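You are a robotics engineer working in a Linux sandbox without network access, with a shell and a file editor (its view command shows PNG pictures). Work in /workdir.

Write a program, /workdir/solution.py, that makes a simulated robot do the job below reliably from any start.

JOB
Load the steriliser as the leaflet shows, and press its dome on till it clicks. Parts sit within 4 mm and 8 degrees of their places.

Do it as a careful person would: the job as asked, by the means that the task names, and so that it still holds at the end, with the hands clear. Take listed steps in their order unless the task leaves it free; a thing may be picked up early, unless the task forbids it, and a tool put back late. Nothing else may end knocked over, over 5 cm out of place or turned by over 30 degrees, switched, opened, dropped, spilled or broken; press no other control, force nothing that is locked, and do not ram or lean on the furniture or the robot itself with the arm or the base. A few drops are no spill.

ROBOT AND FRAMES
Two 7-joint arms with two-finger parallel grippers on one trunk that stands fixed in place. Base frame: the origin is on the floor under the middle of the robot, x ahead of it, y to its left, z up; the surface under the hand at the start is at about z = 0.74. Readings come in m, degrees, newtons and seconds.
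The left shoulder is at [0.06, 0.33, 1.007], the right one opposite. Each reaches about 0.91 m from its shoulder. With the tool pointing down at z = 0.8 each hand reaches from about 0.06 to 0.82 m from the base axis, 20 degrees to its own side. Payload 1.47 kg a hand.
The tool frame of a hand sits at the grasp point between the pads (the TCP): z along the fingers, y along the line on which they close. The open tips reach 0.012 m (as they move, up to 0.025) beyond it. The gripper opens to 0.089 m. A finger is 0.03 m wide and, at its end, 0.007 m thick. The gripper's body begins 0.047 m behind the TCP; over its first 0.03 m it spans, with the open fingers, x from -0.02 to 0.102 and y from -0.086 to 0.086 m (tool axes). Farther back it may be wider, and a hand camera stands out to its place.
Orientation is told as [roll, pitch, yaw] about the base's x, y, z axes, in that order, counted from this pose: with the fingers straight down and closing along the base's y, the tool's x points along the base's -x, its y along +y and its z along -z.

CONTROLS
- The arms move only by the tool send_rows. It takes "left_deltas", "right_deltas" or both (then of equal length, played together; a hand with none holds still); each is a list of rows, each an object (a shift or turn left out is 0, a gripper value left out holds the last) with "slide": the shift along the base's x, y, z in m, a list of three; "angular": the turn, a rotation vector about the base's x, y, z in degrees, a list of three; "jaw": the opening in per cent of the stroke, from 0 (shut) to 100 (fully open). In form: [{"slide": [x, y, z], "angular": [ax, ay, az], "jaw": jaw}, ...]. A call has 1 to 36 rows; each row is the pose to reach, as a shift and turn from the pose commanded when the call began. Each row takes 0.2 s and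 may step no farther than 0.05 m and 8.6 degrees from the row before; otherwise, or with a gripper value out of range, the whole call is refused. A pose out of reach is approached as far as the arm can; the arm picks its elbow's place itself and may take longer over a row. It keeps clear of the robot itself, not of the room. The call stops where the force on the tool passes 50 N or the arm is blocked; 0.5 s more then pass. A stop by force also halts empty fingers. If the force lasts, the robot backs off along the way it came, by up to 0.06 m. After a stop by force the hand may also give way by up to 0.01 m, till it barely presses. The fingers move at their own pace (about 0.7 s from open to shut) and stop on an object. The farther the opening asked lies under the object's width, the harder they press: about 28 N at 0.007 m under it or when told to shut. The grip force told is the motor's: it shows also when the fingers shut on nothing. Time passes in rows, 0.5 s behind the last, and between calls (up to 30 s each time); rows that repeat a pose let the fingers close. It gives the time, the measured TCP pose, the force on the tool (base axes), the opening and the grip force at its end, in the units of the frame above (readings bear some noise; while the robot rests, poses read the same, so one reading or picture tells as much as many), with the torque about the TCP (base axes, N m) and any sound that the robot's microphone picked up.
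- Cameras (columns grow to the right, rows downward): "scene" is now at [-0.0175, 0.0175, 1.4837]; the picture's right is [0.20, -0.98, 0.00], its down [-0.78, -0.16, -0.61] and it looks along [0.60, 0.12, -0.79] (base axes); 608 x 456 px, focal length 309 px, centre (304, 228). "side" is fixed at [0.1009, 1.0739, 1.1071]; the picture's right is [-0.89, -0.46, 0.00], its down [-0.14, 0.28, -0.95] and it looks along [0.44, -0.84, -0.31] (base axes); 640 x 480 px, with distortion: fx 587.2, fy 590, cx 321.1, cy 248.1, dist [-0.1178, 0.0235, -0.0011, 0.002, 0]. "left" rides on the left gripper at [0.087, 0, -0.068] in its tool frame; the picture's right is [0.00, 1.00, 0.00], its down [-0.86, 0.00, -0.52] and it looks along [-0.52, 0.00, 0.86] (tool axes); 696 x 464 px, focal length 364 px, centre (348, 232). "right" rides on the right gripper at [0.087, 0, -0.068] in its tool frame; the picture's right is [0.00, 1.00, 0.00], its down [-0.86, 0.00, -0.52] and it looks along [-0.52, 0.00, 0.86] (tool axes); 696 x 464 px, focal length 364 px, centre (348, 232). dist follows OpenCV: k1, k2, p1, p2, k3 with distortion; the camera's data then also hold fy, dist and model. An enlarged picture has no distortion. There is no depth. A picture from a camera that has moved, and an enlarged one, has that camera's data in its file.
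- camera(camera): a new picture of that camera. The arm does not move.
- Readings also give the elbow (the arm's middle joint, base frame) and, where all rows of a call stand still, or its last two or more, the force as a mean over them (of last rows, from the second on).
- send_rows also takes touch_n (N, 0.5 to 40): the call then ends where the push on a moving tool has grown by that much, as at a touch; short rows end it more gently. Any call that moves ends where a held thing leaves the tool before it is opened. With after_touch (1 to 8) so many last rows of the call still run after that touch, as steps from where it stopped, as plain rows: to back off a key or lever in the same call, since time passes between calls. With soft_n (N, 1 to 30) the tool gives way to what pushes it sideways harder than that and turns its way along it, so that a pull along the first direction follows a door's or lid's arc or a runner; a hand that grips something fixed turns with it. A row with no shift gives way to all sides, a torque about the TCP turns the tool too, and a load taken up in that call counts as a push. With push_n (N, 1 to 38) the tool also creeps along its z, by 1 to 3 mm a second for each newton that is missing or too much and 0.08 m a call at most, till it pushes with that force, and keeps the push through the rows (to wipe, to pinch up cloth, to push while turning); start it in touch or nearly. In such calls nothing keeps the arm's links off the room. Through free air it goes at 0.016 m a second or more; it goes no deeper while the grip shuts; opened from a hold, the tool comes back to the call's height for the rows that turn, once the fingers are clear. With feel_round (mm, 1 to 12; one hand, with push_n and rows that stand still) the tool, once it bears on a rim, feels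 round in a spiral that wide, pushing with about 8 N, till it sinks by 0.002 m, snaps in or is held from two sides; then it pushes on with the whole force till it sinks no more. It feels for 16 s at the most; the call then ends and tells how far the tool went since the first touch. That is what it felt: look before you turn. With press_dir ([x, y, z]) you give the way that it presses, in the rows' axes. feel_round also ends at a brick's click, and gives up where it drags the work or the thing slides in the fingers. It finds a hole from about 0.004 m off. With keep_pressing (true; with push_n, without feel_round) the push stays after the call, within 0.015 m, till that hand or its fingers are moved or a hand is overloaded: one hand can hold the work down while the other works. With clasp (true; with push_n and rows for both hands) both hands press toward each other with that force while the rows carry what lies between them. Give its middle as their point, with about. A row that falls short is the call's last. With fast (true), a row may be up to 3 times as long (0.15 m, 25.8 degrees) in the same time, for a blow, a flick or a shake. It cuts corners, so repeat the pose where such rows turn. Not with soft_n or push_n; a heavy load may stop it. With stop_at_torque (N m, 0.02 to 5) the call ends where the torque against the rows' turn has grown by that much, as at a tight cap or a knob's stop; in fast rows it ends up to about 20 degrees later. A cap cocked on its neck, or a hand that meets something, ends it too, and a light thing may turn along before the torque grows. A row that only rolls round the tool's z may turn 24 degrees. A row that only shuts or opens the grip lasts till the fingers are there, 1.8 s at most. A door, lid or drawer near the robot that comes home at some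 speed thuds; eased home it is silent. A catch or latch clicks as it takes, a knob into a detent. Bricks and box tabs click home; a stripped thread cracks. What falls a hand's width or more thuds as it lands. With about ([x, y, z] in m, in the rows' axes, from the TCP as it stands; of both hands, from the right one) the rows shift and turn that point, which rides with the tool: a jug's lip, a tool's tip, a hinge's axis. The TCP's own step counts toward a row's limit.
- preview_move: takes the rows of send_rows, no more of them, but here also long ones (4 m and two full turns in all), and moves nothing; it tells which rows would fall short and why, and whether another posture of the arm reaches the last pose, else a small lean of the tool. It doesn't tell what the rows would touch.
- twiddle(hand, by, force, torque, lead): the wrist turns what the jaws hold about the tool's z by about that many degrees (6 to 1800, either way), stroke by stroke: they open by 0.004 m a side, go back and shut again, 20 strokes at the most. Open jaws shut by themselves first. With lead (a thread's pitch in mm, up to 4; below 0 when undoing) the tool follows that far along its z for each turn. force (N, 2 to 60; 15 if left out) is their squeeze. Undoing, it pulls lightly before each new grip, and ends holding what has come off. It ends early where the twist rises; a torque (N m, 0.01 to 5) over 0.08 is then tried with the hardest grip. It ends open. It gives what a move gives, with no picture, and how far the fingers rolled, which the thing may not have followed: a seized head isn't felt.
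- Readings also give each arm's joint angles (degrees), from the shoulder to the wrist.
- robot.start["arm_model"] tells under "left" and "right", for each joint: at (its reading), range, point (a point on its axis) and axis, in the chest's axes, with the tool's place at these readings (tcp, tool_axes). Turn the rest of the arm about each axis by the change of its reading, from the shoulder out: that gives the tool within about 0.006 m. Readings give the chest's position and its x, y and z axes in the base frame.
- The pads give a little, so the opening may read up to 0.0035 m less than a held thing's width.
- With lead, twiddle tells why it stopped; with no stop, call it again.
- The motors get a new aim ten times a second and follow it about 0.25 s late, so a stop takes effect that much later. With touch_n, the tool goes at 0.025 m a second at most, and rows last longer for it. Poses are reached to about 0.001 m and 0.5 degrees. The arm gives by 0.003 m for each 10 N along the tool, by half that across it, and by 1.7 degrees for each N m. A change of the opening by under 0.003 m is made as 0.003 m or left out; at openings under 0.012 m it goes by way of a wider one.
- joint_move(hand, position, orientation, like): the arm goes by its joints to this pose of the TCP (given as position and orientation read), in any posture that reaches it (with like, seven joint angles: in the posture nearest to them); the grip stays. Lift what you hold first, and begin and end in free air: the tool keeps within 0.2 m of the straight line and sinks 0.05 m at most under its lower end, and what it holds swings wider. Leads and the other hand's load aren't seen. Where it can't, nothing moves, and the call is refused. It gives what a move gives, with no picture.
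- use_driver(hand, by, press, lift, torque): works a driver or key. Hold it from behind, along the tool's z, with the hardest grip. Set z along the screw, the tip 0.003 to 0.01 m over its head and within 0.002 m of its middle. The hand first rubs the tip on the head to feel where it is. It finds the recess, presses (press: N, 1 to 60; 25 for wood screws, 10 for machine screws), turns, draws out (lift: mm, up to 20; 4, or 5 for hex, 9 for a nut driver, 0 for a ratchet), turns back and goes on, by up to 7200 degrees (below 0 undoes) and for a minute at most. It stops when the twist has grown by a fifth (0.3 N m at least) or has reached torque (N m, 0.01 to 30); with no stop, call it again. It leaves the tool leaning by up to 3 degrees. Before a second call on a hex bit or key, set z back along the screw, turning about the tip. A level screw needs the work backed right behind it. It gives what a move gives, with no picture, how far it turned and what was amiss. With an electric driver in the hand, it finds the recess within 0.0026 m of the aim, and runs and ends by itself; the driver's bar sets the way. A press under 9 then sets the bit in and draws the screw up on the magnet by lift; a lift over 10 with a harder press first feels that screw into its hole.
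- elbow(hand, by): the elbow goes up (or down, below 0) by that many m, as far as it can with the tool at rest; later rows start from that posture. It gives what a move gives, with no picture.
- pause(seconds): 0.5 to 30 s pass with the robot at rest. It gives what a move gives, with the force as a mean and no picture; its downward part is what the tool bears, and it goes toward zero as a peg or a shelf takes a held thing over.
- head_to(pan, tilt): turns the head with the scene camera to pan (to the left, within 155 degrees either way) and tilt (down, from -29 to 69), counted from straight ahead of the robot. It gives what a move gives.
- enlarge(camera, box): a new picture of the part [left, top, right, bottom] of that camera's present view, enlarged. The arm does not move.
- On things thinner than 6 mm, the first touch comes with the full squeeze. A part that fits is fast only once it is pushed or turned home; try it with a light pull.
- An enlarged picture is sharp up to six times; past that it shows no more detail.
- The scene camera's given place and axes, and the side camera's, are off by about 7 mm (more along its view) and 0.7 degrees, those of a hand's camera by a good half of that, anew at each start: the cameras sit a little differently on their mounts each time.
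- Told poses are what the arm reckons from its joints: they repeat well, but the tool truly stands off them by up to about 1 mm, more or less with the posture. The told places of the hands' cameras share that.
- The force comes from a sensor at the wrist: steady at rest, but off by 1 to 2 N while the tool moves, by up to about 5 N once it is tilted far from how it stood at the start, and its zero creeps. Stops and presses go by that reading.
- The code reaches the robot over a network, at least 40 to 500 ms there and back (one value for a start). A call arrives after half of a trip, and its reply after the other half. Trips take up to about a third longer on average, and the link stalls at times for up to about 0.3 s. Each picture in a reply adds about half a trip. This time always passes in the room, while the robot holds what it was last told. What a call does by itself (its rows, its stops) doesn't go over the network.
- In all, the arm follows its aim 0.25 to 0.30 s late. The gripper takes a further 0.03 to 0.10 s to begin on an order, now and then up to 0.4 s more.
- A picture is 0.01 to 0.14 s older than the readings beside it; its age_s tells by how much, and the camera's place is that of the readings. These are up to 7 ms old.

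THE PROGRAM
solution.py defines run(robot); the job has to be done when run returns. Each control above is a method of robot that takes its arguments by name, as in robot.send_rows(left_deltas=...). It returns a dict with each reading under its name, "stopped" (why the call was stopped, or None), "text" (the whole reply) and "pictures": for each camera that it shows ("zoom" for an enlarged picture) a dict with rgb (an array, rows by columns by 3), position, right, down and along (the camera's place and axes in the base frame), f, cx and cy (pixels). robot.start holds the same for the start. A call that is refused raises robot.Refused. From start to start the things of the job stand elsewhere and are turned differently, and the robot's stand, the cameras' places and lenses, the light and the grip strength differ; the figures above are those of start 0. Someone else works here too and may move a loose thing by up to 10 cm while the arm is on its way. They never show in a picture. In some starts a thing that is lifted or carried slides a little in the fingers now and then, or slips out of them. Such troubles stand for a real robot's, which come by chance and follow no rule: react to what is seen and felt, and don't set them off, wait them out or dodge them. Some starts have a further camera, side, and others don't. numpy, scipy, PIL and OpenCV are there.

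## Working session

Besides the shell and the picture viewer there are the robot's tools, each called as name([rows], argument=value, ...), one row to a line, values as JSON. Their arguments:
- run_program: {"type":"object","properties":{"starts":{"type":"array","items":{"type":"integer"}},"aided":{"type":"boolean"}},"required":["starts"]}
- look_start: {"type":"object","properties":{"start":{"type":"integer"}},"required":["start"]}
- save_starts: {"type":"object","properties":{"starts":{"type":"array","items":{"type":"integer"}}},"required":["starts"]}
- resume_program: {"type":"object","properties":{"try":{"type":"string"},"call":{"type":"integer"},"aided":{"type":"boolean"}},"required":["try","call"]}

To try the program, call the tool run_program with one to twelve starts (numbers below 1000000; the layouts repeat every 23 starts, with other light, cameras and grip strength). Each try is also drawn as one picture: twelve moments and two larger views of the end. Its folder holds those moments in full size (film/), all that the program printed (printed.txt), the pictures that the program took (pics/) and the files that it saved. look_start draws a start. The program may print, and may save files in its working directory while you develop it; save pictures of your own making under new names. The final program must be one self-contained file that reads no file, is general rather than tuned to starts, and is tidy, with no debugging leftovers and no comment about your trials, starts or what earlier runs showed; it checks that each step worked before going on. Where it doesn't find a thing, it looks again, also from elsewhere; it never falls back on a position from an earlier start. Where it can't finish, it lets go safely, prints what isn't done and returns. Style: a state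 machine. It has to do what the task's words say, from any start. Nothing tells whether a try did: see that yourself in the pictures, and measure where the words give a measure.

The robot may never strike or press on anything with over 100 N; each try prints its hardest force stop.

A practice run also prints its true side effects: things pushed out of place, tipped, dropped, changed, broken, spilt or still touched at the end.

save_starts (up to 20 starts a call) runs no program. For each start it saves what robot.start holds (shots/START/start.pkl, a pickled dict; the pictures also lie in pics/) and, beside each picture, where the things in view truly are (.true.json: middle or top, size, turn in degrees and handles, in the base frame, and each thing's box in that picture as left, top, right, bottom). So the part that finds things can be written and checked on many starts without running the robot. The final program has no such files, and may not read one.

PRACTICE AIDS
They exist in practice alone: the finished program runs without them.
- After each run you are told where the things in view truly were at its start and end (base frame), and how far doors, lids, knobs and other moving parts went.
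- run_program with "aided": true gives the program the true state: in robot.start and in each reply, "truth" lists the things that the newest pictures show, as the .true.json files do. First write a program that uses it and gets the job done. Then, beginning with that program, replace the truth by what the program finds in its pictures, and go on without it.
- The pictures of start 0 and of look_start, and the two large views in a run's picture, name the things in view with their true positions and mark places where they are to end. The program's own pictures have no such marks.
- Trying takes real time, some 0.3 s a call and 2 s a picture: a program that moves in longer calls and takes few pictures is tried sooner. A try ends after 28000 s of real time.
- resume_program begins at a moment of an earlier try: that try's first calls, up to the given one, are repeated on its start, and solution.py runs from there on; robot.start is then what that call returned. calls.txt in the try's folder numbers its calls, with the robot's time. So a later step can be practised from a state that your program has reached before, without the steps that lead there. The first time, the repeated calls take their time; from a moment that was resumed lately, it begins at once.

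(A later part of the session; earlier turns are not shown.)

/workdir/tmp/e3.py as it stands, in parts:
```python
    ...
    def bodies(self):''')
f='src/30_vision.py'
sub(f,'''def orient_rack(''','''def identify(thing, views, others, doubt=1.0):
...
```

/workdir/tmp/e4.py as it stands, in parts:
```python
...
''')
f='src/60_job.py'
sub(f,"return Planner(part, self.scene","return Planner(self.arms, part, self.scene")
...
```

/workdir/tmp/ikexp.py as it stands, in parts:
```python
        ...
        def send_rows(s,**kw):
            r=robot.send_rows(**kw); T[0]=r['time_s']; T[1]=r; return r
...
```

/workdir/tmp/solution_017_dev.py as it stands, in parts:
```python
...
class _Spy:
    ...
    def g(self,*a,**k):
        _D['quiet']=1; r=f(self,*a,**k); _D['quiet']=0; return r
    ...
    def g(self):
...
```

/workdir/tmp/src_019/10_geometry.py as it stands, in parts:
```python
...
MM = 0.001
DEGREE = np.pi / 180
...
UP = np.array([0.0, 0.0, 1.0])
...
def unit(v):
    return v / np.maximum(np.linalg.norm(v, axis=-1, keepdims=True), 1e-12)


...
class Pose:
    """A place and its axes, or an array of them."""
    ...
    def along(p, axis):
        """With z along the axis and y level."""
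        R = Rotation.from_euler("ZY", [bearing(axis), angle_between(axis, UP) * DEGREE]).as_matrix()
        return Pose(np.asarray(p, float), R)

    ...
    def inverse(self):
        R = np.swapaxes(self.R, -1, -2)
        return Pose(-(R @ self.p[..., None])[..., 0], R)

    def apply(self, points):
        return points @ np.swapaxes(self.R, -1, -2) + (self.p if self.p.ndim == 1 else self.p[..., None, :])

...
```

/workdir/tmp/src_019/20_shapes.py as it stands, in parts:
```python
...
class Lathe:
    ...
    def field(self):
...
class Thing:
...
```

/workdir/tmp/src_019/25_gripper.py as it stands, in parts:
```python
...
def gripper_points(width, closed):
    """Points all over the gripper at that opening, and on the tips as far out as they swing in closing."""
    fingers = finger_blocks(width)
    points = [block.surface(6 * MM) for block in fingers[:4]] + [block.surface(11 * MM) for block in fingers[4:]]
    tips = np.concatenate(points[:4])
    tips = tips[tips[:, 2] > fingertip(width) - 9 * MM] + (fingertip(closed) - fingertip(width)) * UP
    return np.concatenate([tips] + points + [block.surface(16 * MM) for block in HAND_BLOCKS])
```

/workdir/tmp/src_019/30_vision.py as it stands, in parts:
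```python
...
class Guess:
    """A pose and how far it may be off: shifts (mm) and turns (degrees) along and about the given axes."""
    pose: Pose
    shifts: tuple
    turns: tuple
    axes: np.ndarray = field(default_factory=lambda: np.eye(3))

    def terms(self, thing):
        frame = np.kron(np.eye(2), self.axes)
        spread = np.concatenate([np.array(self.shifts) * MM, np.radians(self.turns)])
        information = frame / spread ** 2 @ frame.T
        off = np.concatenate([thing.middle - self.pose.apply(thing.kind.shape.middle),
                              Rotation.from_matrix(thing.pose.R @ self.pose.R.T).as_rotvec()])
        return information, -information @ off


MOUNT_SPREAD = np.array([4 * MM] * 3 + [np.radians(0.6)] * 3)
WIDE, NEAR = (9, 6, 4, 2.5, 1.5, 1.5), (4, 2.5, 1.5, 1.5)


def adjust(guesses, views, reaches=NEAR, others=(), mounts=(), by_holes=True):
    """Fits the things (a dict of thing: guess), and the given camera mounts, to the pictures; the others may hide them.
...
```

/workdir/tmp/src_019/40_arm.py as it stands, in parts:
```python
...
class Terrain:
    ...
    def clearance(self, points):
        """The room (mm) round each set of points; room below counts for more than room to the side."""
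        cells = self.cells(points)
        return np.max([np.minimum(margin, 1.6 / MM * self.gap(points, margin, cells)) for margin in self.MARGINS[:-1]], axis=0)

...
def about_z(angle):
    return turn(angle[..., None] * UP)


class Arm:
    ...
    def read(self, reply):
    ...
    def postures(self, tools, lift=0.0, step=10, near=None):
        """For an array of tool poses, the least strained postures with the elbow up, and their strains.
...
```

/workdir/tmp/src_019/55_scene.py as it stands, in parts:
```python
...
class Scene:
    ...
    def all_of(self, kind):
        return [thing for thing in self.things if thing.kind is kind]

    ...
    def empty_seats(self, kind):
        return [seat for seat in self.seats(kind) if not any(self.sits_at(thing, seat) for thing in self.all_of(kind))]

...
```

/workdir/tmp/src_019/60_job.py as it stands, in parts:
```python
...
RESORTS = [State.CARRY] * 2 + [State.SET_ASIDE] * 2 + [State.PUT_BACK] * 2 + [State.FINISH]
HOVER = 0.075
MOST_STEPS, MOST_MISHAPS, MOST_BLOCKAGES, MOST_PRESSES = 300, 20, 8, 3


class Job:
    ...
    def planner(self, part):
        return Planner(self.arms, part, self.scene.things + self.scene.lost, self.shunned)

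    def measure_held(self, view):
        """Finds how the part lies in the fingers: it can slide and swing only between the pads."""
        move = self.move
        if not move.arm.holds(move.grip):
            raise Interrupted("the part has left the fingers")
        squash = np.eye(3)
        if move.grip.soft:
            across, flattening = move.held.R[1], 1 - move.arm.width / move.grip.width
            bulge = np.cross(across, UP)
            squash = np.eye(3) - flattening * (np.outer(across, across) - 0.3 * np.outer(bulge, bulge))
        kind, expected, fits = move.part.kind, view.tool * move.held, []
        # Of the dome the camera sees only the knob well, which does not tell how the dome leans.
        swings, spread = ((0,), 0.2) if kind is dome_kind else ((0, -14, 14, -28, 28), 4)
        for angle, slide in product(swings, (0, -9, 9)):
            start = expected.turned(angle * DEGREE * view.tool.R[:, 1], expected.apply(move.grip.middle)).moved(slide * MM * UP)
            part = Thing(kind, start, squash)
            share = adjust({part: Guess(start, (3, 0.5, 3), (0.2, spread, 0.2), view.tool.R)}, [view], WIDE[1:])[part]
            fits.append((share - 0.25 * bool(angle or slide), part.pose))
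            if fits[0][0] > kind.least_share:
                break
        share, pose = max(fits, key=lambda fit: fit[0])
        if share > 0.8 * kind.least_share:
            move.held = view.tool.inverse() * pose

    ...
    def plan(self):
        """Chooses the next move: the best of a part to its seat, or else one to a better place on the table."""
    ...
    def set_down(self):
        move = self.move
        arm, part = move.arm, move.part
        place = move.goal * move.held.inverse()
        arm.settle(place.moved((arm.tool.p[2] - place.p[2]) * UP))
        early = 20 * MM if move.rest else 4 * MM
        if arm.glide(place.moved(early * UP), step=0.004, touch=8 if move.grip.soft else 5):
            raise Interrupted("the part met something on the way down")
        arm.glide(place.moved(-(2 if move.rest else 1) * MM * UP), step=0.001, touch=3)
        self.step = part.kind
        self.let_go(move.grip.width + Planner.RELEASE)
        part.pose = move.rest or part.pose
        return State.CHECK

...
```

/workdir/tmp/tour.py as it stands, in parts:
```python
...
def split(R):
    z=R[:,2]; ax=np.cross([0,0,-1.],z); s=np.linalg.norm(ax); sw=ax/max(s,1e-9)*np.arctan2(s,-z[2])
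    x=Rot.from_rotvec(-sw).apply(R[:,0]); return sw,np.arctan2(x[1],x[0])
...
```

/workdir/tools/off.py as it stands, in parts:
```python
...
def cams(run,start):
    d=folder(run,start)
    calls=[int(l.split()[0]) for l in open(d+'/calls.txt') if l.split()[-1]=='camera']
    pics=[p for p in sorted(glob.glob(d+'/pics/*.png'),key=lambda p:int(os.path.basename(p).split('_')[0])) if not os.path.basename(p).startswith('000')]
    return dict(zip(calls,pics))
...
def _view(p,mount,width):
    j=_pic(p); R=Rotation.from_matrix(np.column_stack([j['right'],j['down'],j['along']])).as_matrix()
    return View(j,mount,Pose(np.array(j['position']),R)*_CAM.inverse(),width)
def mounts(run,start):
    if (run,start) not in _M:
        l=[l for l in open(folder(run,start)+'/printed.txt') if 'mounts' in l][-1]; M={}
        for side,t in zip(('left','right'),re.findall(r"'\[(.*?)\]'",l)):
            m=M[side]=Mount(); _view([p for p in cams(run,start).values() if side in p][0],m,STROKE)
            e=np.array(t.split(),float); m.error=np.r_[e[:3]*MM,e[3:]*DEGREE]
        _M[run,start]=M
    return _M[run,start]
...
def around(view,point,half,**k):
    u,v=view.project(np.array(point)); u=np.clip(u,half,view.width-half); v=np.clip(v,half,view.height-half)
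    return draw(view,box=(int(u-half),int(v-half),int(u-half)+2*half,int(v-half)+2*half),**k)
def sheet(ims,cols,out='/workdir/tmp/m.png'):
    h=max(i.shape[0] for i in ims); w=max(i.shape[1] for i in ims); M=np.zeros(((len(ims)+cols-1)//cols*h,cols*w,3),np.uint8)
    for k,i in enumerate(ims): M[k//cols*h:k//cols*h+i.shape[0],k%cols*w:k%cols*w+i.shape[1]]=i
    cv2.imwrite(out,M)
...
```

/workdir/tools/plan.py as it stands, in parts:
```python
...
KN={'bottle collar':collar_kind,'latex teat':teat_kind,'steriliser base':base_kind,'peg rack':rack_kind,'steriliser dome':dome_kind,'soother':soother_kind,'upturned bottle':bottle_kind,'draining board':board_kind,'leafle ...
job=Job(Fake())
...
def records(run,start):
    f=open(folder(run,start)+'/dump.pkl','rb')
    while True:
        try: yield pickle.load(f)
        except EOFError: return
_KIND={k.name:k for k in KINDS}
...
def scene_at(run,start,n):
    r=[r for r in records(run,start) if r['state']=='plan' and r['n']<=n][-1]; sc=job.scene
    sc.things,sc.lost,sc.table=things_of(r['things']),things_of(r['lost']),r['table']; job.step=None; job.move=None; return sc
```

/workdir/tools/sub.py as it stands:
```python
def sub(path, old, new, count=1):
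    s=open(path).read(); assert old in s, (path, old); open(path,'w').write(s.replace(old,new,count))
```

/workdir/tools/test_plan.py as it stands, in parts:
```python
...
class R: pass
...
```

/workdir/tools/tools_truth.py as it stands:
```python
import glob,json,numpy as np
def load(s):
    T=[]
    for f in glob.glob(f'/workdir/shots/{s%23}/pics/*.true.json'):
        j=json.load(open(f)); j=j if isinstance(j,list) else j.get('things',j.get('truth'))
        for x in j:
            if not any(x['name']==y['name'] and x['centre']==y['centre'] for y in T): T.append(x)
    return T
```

```bash
cd /workdir && cat > tools/heldtest.py <<'E'
"""offline in-hand fits: cases are cached; evaluate(label) runs Job.measure_held on each, chaining the looks of one grasp"""
exec(open('/workdir/tools/plan.py').read())
from collections import defaultdict
from types import SimpleNamespace as NS
def held_cases(runs,kinds=None):
  for run in runs:
    for d in sorted(glob.glob(f'/workdir/runs/{run:03d}_start*')):
      s=int(d.split('start')[1]); first=True; C=cams(run,s)
      for r in records(run,s):
        if r['state']=='approach': first=True
        if r['state']!='carry' or not r.get('held') or not r.get('truth'): continue
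        k=_KIND[r['held'][0]]; was,first=first,False
        if kinds and k.name not in kinds: continue
        tool=Pose(*r['tool']); held=Pose(*r['held'][1:3]); exp=(tool*held).apply(k.shape.middle)
        c=[x for x in r['truth'] if KN.get(x['name']) is k]
        x=min(c,key=lambda x:np.linalg.norm(x['centre']-exp)) if c else None
        if x is None or np.linalg.norm(x['centre']-exp)>.03: continue
        v=_view(C[r['n']],mounts(run,s)[r['side']],r['width']); v.tool=tool
        yield NS(id=(run,s,r['n']),kind=k,view=v,held=held,first=was,truth=x,width=r['width'],grip=[g for g in k.grips+k.spare_grips if g.radius==r['held'][3]][0])
def evaluate(variants,runs,kinds=None,show=4.5):
    E=defaultdict(list); last={}
    for c in held_cases(runs,kinds):
        for name,setup in variants.items():
            setup()
            job.move=NS(arm=NS(holds=lambda g:True,width=c.width),grip=c.grip,held=c.held if c.first or name not in last else last[name],part=Thing(c.kind,c.held))
            if name!='none': job.measure_held(c.view)
            last[name]=job.move.held; t=Thing(c.kind,c.view.tool*job.move.held); e=(t.middle-c.truth['centre'])*1000
            E[c.kind.name,name].append([np.hypot(*e[:2]),e[2],abs(t.pose.tilt-c.truth['tilt'])])
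            if name==list(variants)[-1] and np.linalg.norm(e)>show: print('   ',c.id,c.kind.name,e.round(1),round(float(t.pose.tilt)),c.truth['tilt'])
    for k,v in sorted(E.items()):
        v=np.array(v); print(k,len(v),'xy50/90/max',np.percentile(v[:,0],[50,90,100]).round(1),'z min/10/50/90/max',np.percentile(v[:,1],[0,10,50,90,100]).round(1),'dT90/max',np.percentile(v[:,2],[90,100]).round(1))
E
cat > tmp/p.py <<'E'
import sys; sys.path.insert(0,'tools')
from sub import sub
sub('src/30_vision.py','''    """A pose and how far it may be off: shifts (mm) and turns (degrees) along and about the given axes."""
    pose: Pose
    shifts: tuple
    turns: tuple
    axes: np.ndarray = field(default_factory=lambda: np.eye(3))

    def terms(self, thing):
        frame = np.kron(np.eye(2), self.axes)
        spread = np.concatenate([np.array(self.shifts) * MM, np.radians(self.turns)])
        information = frame / spread ** 2 @ frame.T
        off = np.concatenate([thing.middle - self.pose.apply(thing.kind.shape.middle),
                              Rotation.from_matrix(thing.pose.R @ self.pose.R.T).as_rotvec()])
        return information, -information @ off
''','''    """A pose and how far it may be off: shifts (mm) and turns (degrees) along and about the given axes.

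    It turns about the pivot, a point of the thing; about its middle if none is given.
    """
    pose: Pose
    shifts: tuple
    turns: tuple
    axes: np.ndarray = field(default_factory=lambda: np.eye(3))
    pivot: np.ndarray = None

    def terms(self, thing):
        pivot = thing.kind.shape.middle if self.pivot is None else self.pivot
        frame, lever = np.kron(np.eye(2), self.axes), np.eye(6)
        lever[:3, 3:] = np.cross(thing.pose.apply(pivot) - thing.middle, np.eye(3))
        spread = np.concatenate([np.array(self.shifts) * MM, np.radians(self.turns)])
        weights = lever.T @ frame / spread ** 2 @ frame.T
        off = np.concatenate([thing.pose.apply(pivot) - self.pose.apply(pivot),
                              Rotation.from_matrix(thing.pose.R @ self.pose.R.T).as_rotvec()])
        return weights @ lever, -weights @ off
''')
sub('src/60_job.py','''            share = adjust({part: Guess(start, (3, 0.5, 3), (0.2, spread, 0.2), view.tool.R)}, [view], WIDE[1:])[part]
''','''            guess = Guess(start, SHIFTS, (0.2, spread, 0.2), axes, move.grip.middle)
            share = adjust({part: guess}, [view], WIDE[1:])[part]
''')
sub('src/60_job.py','''        # Of the dome the camera''','''        closing = view.tool.R[:, 1]
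        sideways = unit(np.cross(closing, UP))
        axes = np.column_stack([sideways, closing, np.cross(sideways, closing)])
        # Of the dome the camera''')
sub('src/60_job.py','angle * DEGREE * view.tool.R[:, 1], expected','angle * DEGREE * closing, expected')
sub('src/60_job.py','HOVER = 0.075\n','HOVER = 0.075\nSHIFTS = (3, 0.5, 3)\n')
E
python3 tmp/p.py; cat > tmp/a.py <<'E'
exec(open('tools/heldtest.py').read())
# check of the lever's sign
w=np.array([.1,.2,.3]); r=np.array([1.,-2,.5]); print(np.cross(r,np.eye(3))@w,np.cross(w,r))
def S(*x):
    def f(): globals()['SHIFTS']=x
    return f
evaluate({'none':S(),'3':S(3,.5,3),'.5':S(.5,.5,3),'.2':S(.2,.4,3),'.1':S(.1,.3,3)},[19])
E
time python3 tmp/a.py
```

```text
[ 0.7   0.25 -0.4 ] [ 0.7   0.25 -0.4 ]
    (19, 19, 195) teat [ 1.3  1.4 -4.6] 4 0
    (19, 26, 333) bottle [0.8 0.6 4.6] 1 0
    (19, 34, 189) teat [-0.9  1.4 -5.3] 4 0
    (19, 34, 193) teat [-0.5  0.3 -6.4] 7 3
('bottle', '.1') 76 xy50/90/max [1.  2.  3.3] z min/10/50/90/max [-3.6 -1.7 -0.2  0.9  4.6] dT90/max [1.6 3. ]
('bottle', '.2') 76 xy50/90/max [1.1 2.  3.3] z min/10/50/90/max [-3.7 -1.7 -0.3  0.9  4.3] dT90/max [1.6 3.6]
('bottle', '.5') 76 xy50/90/max [1.2 2.1 3.4] z min/10/50/90/max [-4.3 -2.3 -0.6  0.3  1.2] dT90/max [1.4 3.6]
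('bottle', '3') 76 xy50/90/max [1.6 3.4 4.7] z min/10/50/90/max [-6.1 -4.8 -2.6 -0.4  1.2] dT90/max [1.2 3.5]
('bottle', 'none') 76 xy50/90/max [0.9 1.6 2.2] z min/10/50/90/max [-3.2 -0.7  0.2  1.3  4.4] dT90/max [0.7 1.8]
('collar', '.1') 75 xy50/90/max [1.1 1.8 2.2] z min/10/50/90/max [-2.1 -1.   0.1  0.9  2.9] dT90/max [0.9 2. ]
('collar', '.2') 75 xy50/90/max [1.  1.7 2.2] z min/10/50/90/max [-2.1 -1.   0.1  0.8  2.7] dT90/max [0.7 2. ]
('collar', '.5') 75 xy50/90/max [1.  1.6 2.1] z min/10/50/90/max [-2.2 -0.8  0.1  1.   1.4] dT90/max [0.6 1. ]
('collar', '3') 75 xy50/90/max [1.  1.6 2.1] z min/10/50/90/max [-1.8 -0.5  0.1  0.7  1.7] dT90/max [0.4 1. ]
('collar', 'none') 75 xy50/90/max [0.9 1.7 2.3] z min/10/50/90/max [-1.3 -0.7  0.2  0.8  1.4] dT90/max [0.4 1. ]
('dome', '.1') 32 xy50/90/max [1.1 2.1 2.5] z min/10/50/90/max [-2.2 -0.8 -0.3  0.5  1.4] dT90/max [0.3 0.4]
('dome', '.2') 32 xy50/90/max [1.2 2.2 2.5] z min/10/50/90/max [-1.1 -0.7 -0.3  0.4  0.9] dT90/max [0.3 0.4]
('dome', '.5') 32 xy50/90/max [1.3 2.2 2.7] z min/10/50/90/max [-1.  -0.9 -0.5  0.1  0.7] dT90/max [0.3 0.4]
('dome', '3') 32 xy50/90/max [1.8 3.9 4.2] z min/10/50/90/max [-2.6 -2.4 -0.9 -0.2  0.4] dT90/max [0.3 0.4]
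('dome', 'none') 32 xy50/90/max [0.8 1.9 2.3] z min/10/50/90/max [-0.6 -0.5  0.1  0.6  1. ] dT90/max [0.3 0.4]
('rack', '.1') 26 xy50/90/max [0.8 1.6 2.2] z min/10/50/90/max [-1.6 -0.7  0.2  1.1  2.1] dT90/max [0.7 0.9]
('rack', '.2') 26 xy50/90/max [0.8 1.6 2.2] z min/10/50/90/max [-1.6 -0.7  0.2  1.1  2.1] dT90/max [0.5 0.7]
('rack', '.5') 26 xy50/90/max [0.8 1.6 2.1] z min/10/50/90/max [-1.6 -0.8  0.1  0.9  2.1] dT90/max [0.5 0.6]
('rack', '3') 26 xy50/90/max [0.7 1.6 2.2] z min/10/50/90/max [-1.6 -0.7  0.1  1.1  2.1] dT90/max [0.6 0.8]
('rack', 'none') 26 xy50/90/max [0.7 1.5 2.5] z min/10/50/90/max [-2.8 -1.3 -0.3  0.8  1.5] dT90/max [0.5 0.9]
('soother', '.1') 53 xy50/90/max [1.2 1.6 2.8] z min/10/50/90/max [-2.  -0.9  0.2  1.   2.6] dT90/max [1.2 2.7]
('soother', '.2') 53 xy50/90/max [1.2 1.6 2.5] z min/10/50/90/max [-1.9 -0.9  0.1  0.9  2.3] dT90/max [1.2 2.3]
('soother', '.5') 53 xy50/90/max [1.2 1.6 1.8] z min/10/50/90/max [-1.7 -0.8  0.   0.9  1.5] dT90/max [1.2 1.7]
('soother', '3') 53 xy50/90/max [1.  1.6 2.1] z min/10/50/90/max [-2.2 -0.8 -0.   0.8  1.8] dT90/max [1.2 1.6]
('soother', 'none') 53 xy50/90/max [1.  1.6 2.7] z min/10/50/90/max [-1.5  0.   0.7  1.4  3.8] dT90/max [1.  2.2]
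('teat', '.1') 79 xy50/90/max [1.1 1.7 3.2] z min/10/50/90/max [-6.4 -0.9  0.3  1.6  4. ] dT90/max [2.4 4.1]
('teat', '.2') 79 xy50/90/max [1.2 1.7 3. ] z min/10/50/90/max [-6.3 -1.3  0.2  1.5  3.6] dT90/max [1.8 4.3]
('teat', '.5') 79 xy50/90/max [1.1 1.7 2.5] z min/10/50/90/max [-5.5 -2.3  0.   1.3  2.8] dT90/max [1.  3.4]
('teat', '3') 79 xy50/90/max [1.2 2.  2.9] z min/10/50/90/max [-5.4 -2.7 -0.1  1.5  2.5] dT90/max [1.  3.4]
('teat', 'none') 79 xy50/90/max [0.9 1.4 2.8] z min/10/50/90/max [-1.  -0.3  0.6  1.6  3.5] dT90/max [0.5 3.6]
real	0m54.350s
user	0m52.766s
sys	0m0.829s
```

```bash
cd /workdir && sed -i 's/^SHIFTS = .*\n//; /^SHIFTS = /d; s/Guess(start, SHIFTS,/Guess(start, (0.5, 0.5, 3),/' src/60_job.py && cat > tmp/a.py <<'E'
exec(open('tools/heldtest.py').read())
ims=[]
for c in held_cases([19],['teat']):
    if c.id in [(19,19,195),(19,34,189),(19,30,149)]:
        job.move=NS(arm=NS(holds=lambda g:True,width=c.width),grip=c.grip,held=c.held,part=Thing(c.kind,c.held))
        across=c.held.R[1]; fl=1-c.width/c.grip.width; b=np.cross(across,UP); sq=np.eye(3)-fl*(np.outer(across,across)-.3*np.outer(b,b))
        t=Thing(c.kind,c.view.tool*c.held,sq); ims.append(around(c.view,t.middle,110,things=[t],reach=6,zoom=2))
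        job.measure_held(c.view); t=Thing(c.kind,c.view.tool*job.move.held,sq); ims.append(around(c.view,t.middle,110,things=[t],reach=1.5,zoom=2)); print(c.id,c.width)
sheet(ims[::2]+ims[1::2],3)
E
python3 tmp/a.py
```

```text
(19, 19, 195) 0.022
(19, 30, 149) 0.0224
(19, 34, 189) 0.0216
```

View /workdir/tmp/m.png

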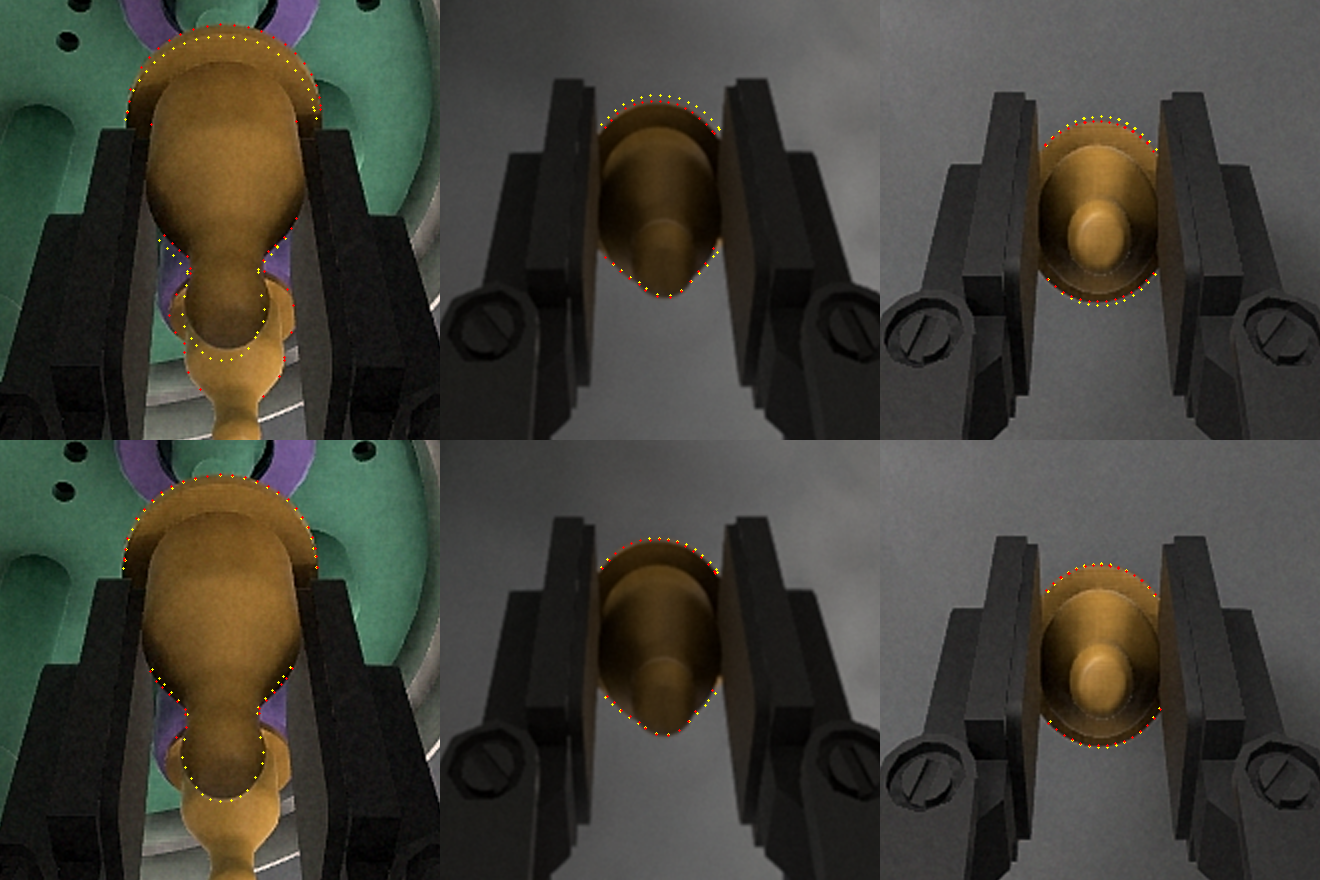

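```bash
cd /workdir && sed -i 's/- 0.3 \* np.outer(bulge, bulge))/- BULGE * np.outer(bulge, bulge))/' src/60_job.py && cat > tmp/a.py <<'E'
exec(open('tools/heldtest.py').read())
def S(x):
    def f(): globals()['BULGE']=x
    return f
evaluate({'none':S(0),'.3':S(.3),'.15':S(.15),'-.15':S(-.15),'0':S(0)},[17,18,19],['teat'],4)
E
time python3 tmp/a.py
```

```text
    (18, 19, 211) teat [1.5 1.  3.7] 1 1
    (18, 19, 248) teat [3.9 0.1 3. ] 23 20
    (18, 19, 514) teat [ 3.  -0.1  2.8] 22 20
    (18, 19, 622) teat [ 1.9 -1.4  3.8] 2 0
    (18, 19, 623) teat [ 2.1 -1.5  3.7] 2 0
    (18, 19, 625) teat [3.3 0.6 2.2] 23 20
    (19, 19, 195) teat [ 0.4  0.4 -4.1] 4 0
('teat', '-.15') 247 xy50/90/max [1.2 2.3 4.3] z min/10/50/90/max [-4.9 -0.6  1.1  3.   4.2] dT90/max [2.7 5.6]
('teat', '.15') 247 xy50/90/max [1.  1.8 3.2] z min/10/50/90/max [-3.2 -1.4  0.7  2.4  3.5] dT90/max [1.2 6. ]
('teat', '.3') 247 xy50/90/max [1.  1.8 2.9] z min/10/50/90/max [-5.5 -2.3  0.5  2.   3. ] dT90/max [1.1 3.4]
('teat', '0') 247 xy50/90/max [1.1 2.  3.9] z min/10/50/90/max [-4.1 -0.5  1.   2.7  3.8] dT90/max [1.8 4.2]
('teat', 'none') 247 xy50/90/max [0.8 1.6 2.8] z min/10/50/90/max [-3.  -1.9  0.4  1.4  8.2] dT90/max [0.8 3.6]
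real	0m32.900s
user	0m31.949s
sys	0m0.747s
```

```bash
cd /workdir && sed -i 's/- BULGE \* np.outer/- 0.15 * np.outer/; s/early = 20 \* MM if move.rest else 4 \* MM/early = (20 if move.rest else 5.5 if part.kind in PLACES else 8) * MM/' src/60_job.py; grep -v '^$' runs/019_start35/printed.txt | cut -c1-200 | grep -B6 -A14 'SET_ASIDE'; echo ---; grep -v '^$' runs/019_start37/printed.txt | cut -c1-200 | grep -B6 -A3 'SET_ASIDE'; grep -v '^$' runs/019_start37/printed.txt | cut -c1-170 | grep -B3 -A4 '^grasp interr' | head -40
```

```text
    rack off1.3 T0; collar off0.7 T0; collar off0.5 T0; collar off0.6 T0; teat off1.0 T0; teat off1.2 T0; teat off1.7 T0
MOVE #198 t361 left soother at [0.404 0.151 0.763] T0 -> [0.74  0.184 0.768] T0 merit -10.4 r9.3 open 32 att [-23.  -0.  -0.] cpu3.4
APPROACH #198 t361
    fit#202 soother e[-0.0 1.2 0.1] T0/0 moved[-0.2 -0.1 0.0] 0.0deg s0.91/0.69
      #208 send_ l n1 p[0.3991, 0.1534, 0.799] w0.0188 g23.8 F[-0.4, -0.1, 0.1] 
    held#210 soother e[-0.3 1.8 0.1] T1/2 moved[-0.1 0.9 -0.9] 0.5deg s0.84 n1
SET_ASIDE #210 t383
    held#211 soother e[-0.6 1.9 -0.4] T1/2 moved[-0.3 0.1 -0.5] 0.0deg s0.84 n1
    held#216 soother e[0.9 1.2 0.2] T59/59 moved[-0.9 0.6 1.0] 0.1deg s0.91 n1
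      #218 send_ l n22 p[0.6097, 0.4139, 0.769] w0.0188 g23.1 F[-0.3, -1.0, -0.1] TOUCH M[-0.03, -0.02, 0.04]
    fit#222 soother e[0.5 1.5 0.9] T59/59 moved[2.5 0.5 -0.1] 5.5deg s0.96/0.54
INSPECT #222 t404
    rack off1.5 T0; collar off0.8 T0; collar off0.5 T0; collar off0.6 T0; teat off1.0 T0; teat off1.3 T0; teat off1.7 T0
MOVE #228 t414 left soother at [0.613 0.38  0.755] T59 -> [0.74  0.185 0.769] T0 merit -11.9 r9.3 open 51 att [ 84.  -0. -29.] cpu0.9
APPROACH #228 t414
    fit#231 soother e[-0.1 1.7 1.2] T59/59 moved[-0.6 0.2 0.3] 0.4deg s1.00/0.81
      #235 send_ l n1 p[0.6155, 0.4138, 0.7768] w0.0188 g22.8 F[-0.6, -0.2, -0.2] 
    held#237 soother e[-0.5 0.6 0.9] T59/59 moved[0.2 -0.7 -0.3] 0.5deg s0.84 n1
    held#241 soother e[0.4 0.7 -0.2] T0/1 moved[0.3 0.9 -0.9] 0.0deg s0.78 n1
    fit#241 rack e[0.6 1.5 -0.3] T0/0 y0.0 moved[-0.0 0.1 -0.5] 0.0deg s0.83
    fit#249 rack e[0.6 1.5 -0.3] T0/0 y0.1 moved[-0.0 0.0 -0.0] 0.0deg s0.88
---
    rack off1.2 T0
MOVE #56 t123 left collar at [0.483 0.011 0.75 ] T0 -> [0.734 0.113 0.762] T0 merit -9.5 r21 open 55 att [-41.   0.   0.] cpu4.4
APPROACH #56 t123
    fit#59 collar e[-0.5 -1.4 -0.2] T0/0 moved[-0.3 -0.7 -0.2] 0.0deg s0.97/0.63
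      #65 send_ l n1 p[0.4783, 0.0149, 0.7664] w0.0422 g27.6 F[-0.7, -0.4, 0.7] 
    held#67 collar e[-0.8 -1.2 -0.3] T0/0 moved[-1.0 -0.0 -0.6] 0.0deg s0.76 n1
SET_ASIDE #67 t144
    held#68 collar e[-1.0 -1.2 -0.5] T0/0 moved[-0.1 0.0 -0.2] 0.0deg s0.79 n1
    held#72 collar e[-1.1 -1.2 0.1] T20/20 moved[-0.4 0.0 0.6] 0.4deg s0.72 n1
      #75 send_ l n22 p[0.5921, 0.2906, 0.774] w0.0422 g27.4 F[-0.4, 0.0, 0.5] TOUCH M[-0.01, -0.04, 0.01]
    fit#158 teat e[-0.2 -0.6 0.4] T0/0 moved[-0.7 -0.2 -0.2] 0.1deg s1.00
      #164 send_ l n1 p[0.4336, -0.1903, 0.7732] w0.0208 g13.3 F[0.7, 0.5, 2.1] 
      #165 send_ l n4 p[0.4328, -0.1905, 0.7952] w0.0208 g0.1 F[-0.2, -0.2, 0.4] stopped in row 2 (left hand): the held thing left the tool; the commanded pose is now the
grasp interrupted: stopped in row 2 (left hand): the held thing left the tool; the commanded pose is now the measured one
RECOVER #165 t300
    LOST teat e[-0.5 -0.4 0.0] T0/0 [ 0.43  -0.186  0.759]
SEARCH #168 t304
    TRUTH#174 teat is at [0.43, -0.186, 0.759] T0
--
    fit#183 teat e[-0.3 -0.4 0.6] T0/0 moved[-0.7 0.0 -0.3] 0.0deg s1.00
      #188 send_ l n1 p[0.4318, -0.1908, 0.7729] w0.0205 g18.0 F[-0.5, 0.3, 0.8] 
      #189 send_ l n4 p[0.4318, -0.1911, 0.787] w0.0224 g7.4 F[-0.5, 0.3, 1.3] stopped in row 2 (left hand): the held thing left the tool; the commanded pose is now the m
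grasp interrupted: stopped in row 2 (left hand): the held thing left the tool; the commanded pose is now the measured one
RECOVER #189 t340
    held#192 teat e[-1.2 0.9 -1.7] T1/0 moved[-0.7 0.6 -4.9] 1.0deg s0.98 n1
    held#196 teat e[-1.7 -0.2 -1.7] T0/1 moved[-0.1 -0.1 0.0] 0.0deg s0.87 n1
    fit#196 rack e[-0.2 -1.4 -0.5] T0/0 y-0.5 moved[-0.1 0.1 -1.0] 0.1deg s0.85
--
    fit#255 teat e[0.3 -0.6 0.7] T0/0 moved[-0.3 0.1 0.1] 0.1deg s1.00
      #258 send_ r n1 p[0.5151, -0.3258, 0.771] w0.0201 g22.4 F[-0.2, 0.5, 0.2] 
      #259 send_ r n4 p[0.5142, -0.3258, 0.7929] w0.0205 g0.1 F[-0.4, 0.3, -0.5] stopped in row 2 (right hand): the held thing left the tool; the commanded pose is now th
grasp interrupted: stopped in row 2 (right hand): the held thing left the tool; the commanded pose is now the measured one
RECOVER #259 t434
    LOST teat e[-0.5 -0.6 0.0] T0/0 [ 0.519 -0.33   0.759]
SEARCH #262 t438
    TRUTH#267 teat is at [0.519, -0.329, 0.759] T0
--
    fit#274 teat e[-0.1 -1.0 0.8] T0/0 moved[-0.1 0.0 -0.1] 0.1deg s1.00
      #282 send_ r n1 p[0.5134, -0.3301, 0.7703] w0.0191 g21.2 F[-0.1, 0.3, -0.1] 
      #283 send_ r n4 p[0.5131, -0.3294, 0.7835] w0.0221 g6.0 F[-0.2, 0.5, -0.1] stopped in row 2 (right hand): the held thing left the tool; the commanded pose is now th
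grasp interrupted: stopped in row 2 (right hand): the held thing left the tool; the commanded pose is now the measured one
RECOVER #283 t466
    held#286 teat e[-0.7 -0.7 -0.7] T0/0 moved[-0.4 -1.2 -1.3] 0.2deg s0.96 n1
    held#291 teat e[-0.2 -1.2 0.3] T0/0 moved[-0.7 -0.0 -0.0] 0.4deg s0.96 n1
    fit#291 rack e[0.0 -0.2 -0.3] T0/0 y0.3 moved[0.4 0.8 0.2] 0.2deg s0.90
```

```bash
cd /workdir && for f in runs/01[789]_start*/printed.txt; do echo -n "$(echo $f | sed 's/runs.0//; s/_start/:/; s/.printed.txt//') "; grep -v '^$' $f | awk '/^MOVE/{k=$5} k=="teat" && /send_ . n1 .* g/{match($0,/w0\.[0-9]+ g[0-9.]+/); printf "%s ", substr($0,RSTART+4,RLENGTH-4)} k=="teat" && /interrupted/{printf "!%s ", $1}'; echo; done; cat > tmp/a.py <<'E'
exec(open('tools/plan.py').read())
for s,n in ((37,68),(35,211)):
    sc=scene_at(19,s,n); r=[r for r in records(19,s) if r['n']==n and r['state']=='carry'][0]; k=_KIND[r['held'][0]]; held=Pose(*r['held'][1:3]); tool=Pose(*r['tool'])
    part=min(sc.all_of(k),key=lambda t:np.linalg.norm(t.middle-tool.p)); seat=sc.empty_seats(k)[0]; P=job.planner(part); arm=job.left
    spins = Pose(np.zeros((24, 3)), about_z(np.arange(24) * 15 * DEGREE)); tools=Pose.along(seat.p,seat.axis)*spins*held.inverse()
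    for lift in (.09,.08,.06): print(lift,arm.postures(tools,lift)[1].round(1))
    print(P.without.clearance(tools.apply(gripper_points(k.grips[0].width+.007,k.grips[0].width))).round(1))
E
python3 tmp/a.py
```

```text
17:0 22 g4.2 224 g2.9 22 g4.3 
17:11 219 g4.3 219 g4.8 219 g4.8 
17:12 216 g7.0 !grasp !grasp 216 g9.3 !grasp 22 g4.5 216 g6.1 !grasp 22 g5.7 22 g5.8 
17:13 224 g4.5 224 g4.8 22 g5.1 
17:14 221 g4.1 221 g4.4 221 g6.3 !grasp 
17:3 224 g3.4 22 g4.5 224 g4.2 
17:5 223 g4.8 221 g4.1 216 g4.2 
17:7 224 g4.1 22 g2.9 224 g3.9 
17:8 224 g4.4 219 g4.6 224 g3.6 
17:9 224 g3.5 228 g3.6 224 g4.6 
18:1 225 g4.9 225 g4.8 225 g4.2 
18:10 224 g3.6 22 g4.2 224 g3.5 
18:15 217 g9.7 !grasp 22 g4.2 22 g4.6 22 g3.0 
18:16 224 g3.7 224 g4.0 224 g4.9 !carry 
18:17 224 g4.3 221 g4.1 224 g3.3 
18:18 
18:19 22 g4.7 !set_down !set_down !set_down 22 g3.6 !set_down 224 g3.2 216 g3.5 !set_down !set_down !set_down 22 g4.4 224 g4.0 224 g4.9 !set_down !set_down !set_down 216 g6.2 !grasp 22 g3.5 224 g3.9 22 g4.0 !set_down 224 g4.8 !carry 224 g3.4 !set_down !set_down 224 g3.9 !set_down 22 g4.0 !set_down !set_down !set_down 
18:2 
18:4 224 g3.9 224 g4.8 22 g3.6 
18:6 224 g3.9 224 g4.0 224 g3.4 
19:18 222 g4.1 222 g3.7 222 g3.4 
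19:19 216 g5.0 224 g3.6 211 g9.1 
19:2 224 g3.4 22 g4.2 217 g4.8 
19:26 224 g3.9 224 g4.0 224 g4.1 
19:28 224 g2.6 22 g3.2 212 g3.0 
19:30 224 g3.7 219 g4.0 224 g3.4 
19:31 224 g4.5 224 g4.4 221 g4.1 251 g11.1 
19:32 224 g3.5 224 g3.8 224 g4.1 
19:34 216 g4.1 219 g4.5 219 g5.4 
19:35 223 g4.2 223 g3.6 223 g3.9 
19:36 221 g4.4 228 g3.2 !grasp 223 g2.7 !grasp 221 g3.2 223 g3.5 !carry 221 g3.3 223 g3.5 
19:37 208 g13.3 !grasp 205 g18.0 !grasp 251 g16.7 215 g4.5 201 g22.4 !grasp 191 g21.2 !grasp 
0.09 [inf inf inf inf inf inf inf inf inf inf inf inf inf inf inf inf inf inf
 inf inf inf inf inf inf]
0.08 [inf inf inf inf inf inf 1.2 1.2 1.2 1.2 1.2 inf inf inf inf inf inf inf
 inf inf inf inf inf inf]
0.06 [inf inf inf inf 1.3 1.2 1.1 1.1 1.1 1.1 1.1 1.2 1.3 1.4 inf inf inf inf
 inf inf inf inf inf inf]
[  2.   -5.9  -5.9  -5.9 -15.6 -31.6   1.    2.    5.    2.    1.   -6.6
   2.    3.    3.    1.8 -34.6 -31.4  -6.   -6.   -6.6   1.    2.    5. ]
0.09 [inf inf inf inf inf inf inf inf inf inf inf inf inf inf inf inf inf inf
 inf inf inf inf inf inf]
0.08 [inf inf inf inf inf inf inf inf inf 1.2 1.2 1.2 1.2 1.2 1.3 1.4 1.5 1.6
 1.7 1.9 inf inf inf inf]
0.06 [ 2.1  2.   1.8  1.6  1.5  1.4  1.3  1.2  1.1  1.1  1.1  1.   1.1  1.1
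  1.2  1.3  1.3  1.5  1.6  1.8  2.   2.2  inf 17.4]
[8. 8. 8. 8. 8. 8. 8. 8. 8. 8. 8. 8. 8. 8. 8. 8. 8. 8. 8. 8. 8. 8. 8. 8.]
```

```bash
cd /workdir && sed -n '160,167p;186,190p;256,260p' runs/019_start37/calls.txt | cut -c1-150; cat > solution.py <<'E'
def run(robot):
    def show(tag, r): print(tag, r["time_s"], r["left_grip_width"], r["left_gripper_force"], r["left_position"], r["left_wrist_force"], r.get("stopped"))
    show("start", robot.start)
    for trial in range(6):
        show("shut", robot.send_rows(left_deltas=[{"jaw": 100 * 0.0209 / 0.0887}]))
        for _ in range(5):
            show("  wait", robot.pause(seconds=0.5))
        if trial < 5:
            show("open", robot.send_rows(left_deltas=[{"jaw": 100 * 0.0384 / 0.0887}]))
            robot.pause(seconds=1 + 0.13 * trial)
    show("lift", robot.send_rows(left_deltas=[{"slide": [0, 0, 0.0125 * k]} for k in (1, 2, 3, 4)]))
    show("  wait", robot.pause(seconds=0.5))
E
```

```text
160 291.9 s send_rows
161 292.8 s send_rows
162 296.7 s send_rows
163 297.5 s send_rows
164 298.6 s send_rows
165 299.6 s send_rows
166 301.0 s pause
167 302.0 s send_rows
186 334.2 s send_rows
187 337.9 s send_rows
188 339.0 s send_rows
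189 339.7 s send_rows
190 340.9 s pause
256 428.9 s send_rows
257 432.5 s send_rows
258 433.6 s send_rows
259 434.5 s send_rows
260 435.6 s pause
```

resume_program(try="019_start37", call=163)

```text
start 37: the program ran to its end; ended at 358 s after 48 calls; force stops 0; side effects: st teat0 is still touched; picture: runs/020_start37/film.png
truly, at the start (base frame, m): steriliser base middle [0.669, 0.086, 0.761], turned 86.0 degrees; peg rack middle [0.681, 0.374, 0.779], turned -80.0 degrees; upturned bottle middle [0.444, 0.544, 0.796], turned -134.0 degrees; bottle collar middle [0.483, 0.012, 0.75], turned 81.0 degrees; latex teat middle [0.43, -0.186, 0.759], turned 170.0 degrees; upturned bottle middle [0.367, 0.391, 0.796], turned -166.0 degrees; bottle collar middle [0.384, -0.015, 0.75], turned -73.0 degrees; latex teat middle [0.519, -0.329, 0.759], turned 123.0 degrees; upturned bottle middle [0.427, 0.238, 0.806], turned -176.0 degrees; bottle collar middle [0.396, -0.102, 0.75], turned -106.0 degrees; latex teat middle [0.443, -0.288, 0.759], turned 41.0 degrees; soother middle [0.357, 0.11, 0.763], turned 175.0 degrees; soother middle [0.479, 0.134, 0.772], turned 133.0 degrees; steriliser dome middle [0.632, -0.173, 0.819], turned -90.0 degrees; draining board middle [0.449, 0.275, 0.76], turned -88.0 degrees
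truly, at the end (base frame, m): steriliser base middle [0.669, 0.086, 0.761], turned 86.0 degrees; peg rack middle [0.669, 0.088, 0.797], turned -112.0 degrees; upturned bottle middle [0.444, 0.544, 0.796], turned -134.0 degrees; bottle collar middle [0.696, 0.023, 0.772], turned 99.0 degrees; latex teat middle [0.431, -0.186, 0.809], turned 176.0 degrees; upturned bottle middle [0.367, 0.391, 0.796], turned -166.0 degrees; bottle collar middle [0.604, 0.114, 0.772], turned -43.0 degrees; latex teat middle [0.519, -0.329, 0.759], turned 123.0 degrees; upturned bottle middle [0.427, 0.238, 0.806], turned -176.0 degrees; bottle collar middle [0.734, 0.113, 0.772], turned -80.0 degrees; latex teat middle [0.443, -0.288, 0.759], turned 41.0 degrees; soother middle [0.357, 0.11, 0.763], turned 175.0 degrees; soother middle [0.479, 0.134, 0.772], turned 133.0 degrees; steriliser dome middle [0.632, -0.173, 0.819], turned -90.0 degrees
now the measured one
  wait 310.7 0.0221 2.7 [0.433, -0.1903, 0.7726] [-0.7, 0.3, 0.7] None
  wait 311.9 0.0221 3.2 [0.433, -0.1903, 0.7726] [-0.5, 0.4, 0.3] None
  wait 313.0 0.0221 3.1 [0.433, -0.1903, 0.7726] [-0.6, 0.4, 0.5] None
  wait 314.1 0.0221 2.4 [0.433, -0.1903, 0.7726] [-0.7, 0.2, 0.4] None
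  wait 315.3 0.0221 2.6 [0.433, -0.1903, 0.7726] [-0.7, 0.2, 0.7] None
open 316.4 0.0389 0.1 [0.433, -0.1903, 0.7726] [-0.7, 0.3, 0.6] None
shut 319.2 0.0208 9.9 [0.433, -0.1903, 0.7726] [-0.6, 0.1, 0.6] None
  wait 320.4 0.0221 3.0 [0.433, -0.1903, 0.7727] [-0.7, 0.3, 0.7] None
  wait 321.5 0.0221 2.8 [0.433, -0.1903, 0.7728] [-0.7, 0.3, 0.5] None
  wait 322.7 0.0221 3.0 [0.433, -0.1903, 0.7728] [-0.7, 0.4, 0.4] None
  wait 323.9 0.0221 3.0 [0.433, -0.1903, 0.7728] [-0.7, 0.3, 0.4] None
  wait 325.0 0.0221 2.6 [0.433, -0.1903, 0.7728] [-0.5, 0.4, 0.8] None
open 326.1 0.0389 0.1 [0.433, -0.1903, 0.7728] [-0.8, 0.4, 0.4] None
shut 329.1 0.0208 11.0 [0.433, -0.1904, 0.7729] [-0.6, 0.4, 0.7] None
  wait 330.3 0.0221 3.1 [0.4329, -0.1904, 0.7729] [-0.5, 0.3, 0.5] None
  wait 331.4 0.0221 2.7 [0.433, -0.1904, 0.7729] [-0.9, 0.4, 0.4] None
  wait 332.6 0.0221 3.3 [0.433, -0.1904, 0.7729] [-0.7, 0.6, 0.5] None
  wait 333.7 0.0221 2.2 [0.433, -0.1904, 0.7729] [-0.6, 0.5, 0.7] None
  wait 334.9 0.0221 2.6 [0.433, -0.1904, 0.7729] [-0.6, 0.7, 0.6] None
open 335.9 0.0389 0.1 [0.4329, -0.1903, 0.773] [-0.6, 0.5, 0.6] None
shut 339.0 0.0208 13.8 [0.4329, -0.1904, 0.773] [-0.7, 0.7, 1.2] None
  wait 340.2 0.0221 2.8 [0.4328, -0.1904, 0.773] [-0.7, 0.5, 0.5] None
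  wait 341.3 0.0215 3.1 [0.4328, -0.1904, 0.773] [-0.6, 0.4, 0.5] None
  wait 342.5 0.0215 3.1 [0.4328, -0.1904, 0.773] [-0.5, 0.5, 0.7] None
  wait 343.6 0.0221 2.9 [0.4328, -0.1904, 0.773] [-0.8, 0.4, 0.7] None
  wait 344.7 0.0215 2.5 [0.4328, -0.1904, 0.773] [-0.6, 0.9, 0.6] None
open 345.8 0.0383 0.2 [0.4328, -0.1904, 0.773] [-0.6, 0.4, 0.5] None
shut 349.1 0.0211 8.3 [0.4328, -0.1905, 0.7723] [-0.7, 0.7, 1.1] None
  wait 350.2 0.0208 12.7 [0.4328, -0.1905, 0.7723] [-0.6, 0.4, 0.5] None
  wait 351.4 0.0201 21.6 [0.4328, -0.1906, 0.7724] [-0.6, 0.6, 0.9] None
  wait 352.6 0.0211 4.4 [0.4328, -0.1906, 0.7724] [-0.6, 0.4, 0.8] None
  wait 353.7 0.0211 4.0 [0.4328, -0.1906, 0.7724] [-0.5, 0.5, 0.8] None
  wait 354.8 0.0211 3.4 [0.4328, -0.1906, 0.7724] [-0.6, 0.4, 0.6] None
lift 356.3 0.0211 3.4 [0.4323, -0.1895, 0.8223] [-0.3, 0.5, 0.1] None
  wait 357.4 0.0211 3.4 [0.4331, -0.1899, 0.8221] [0.4, 0.5, 0.6] None
```

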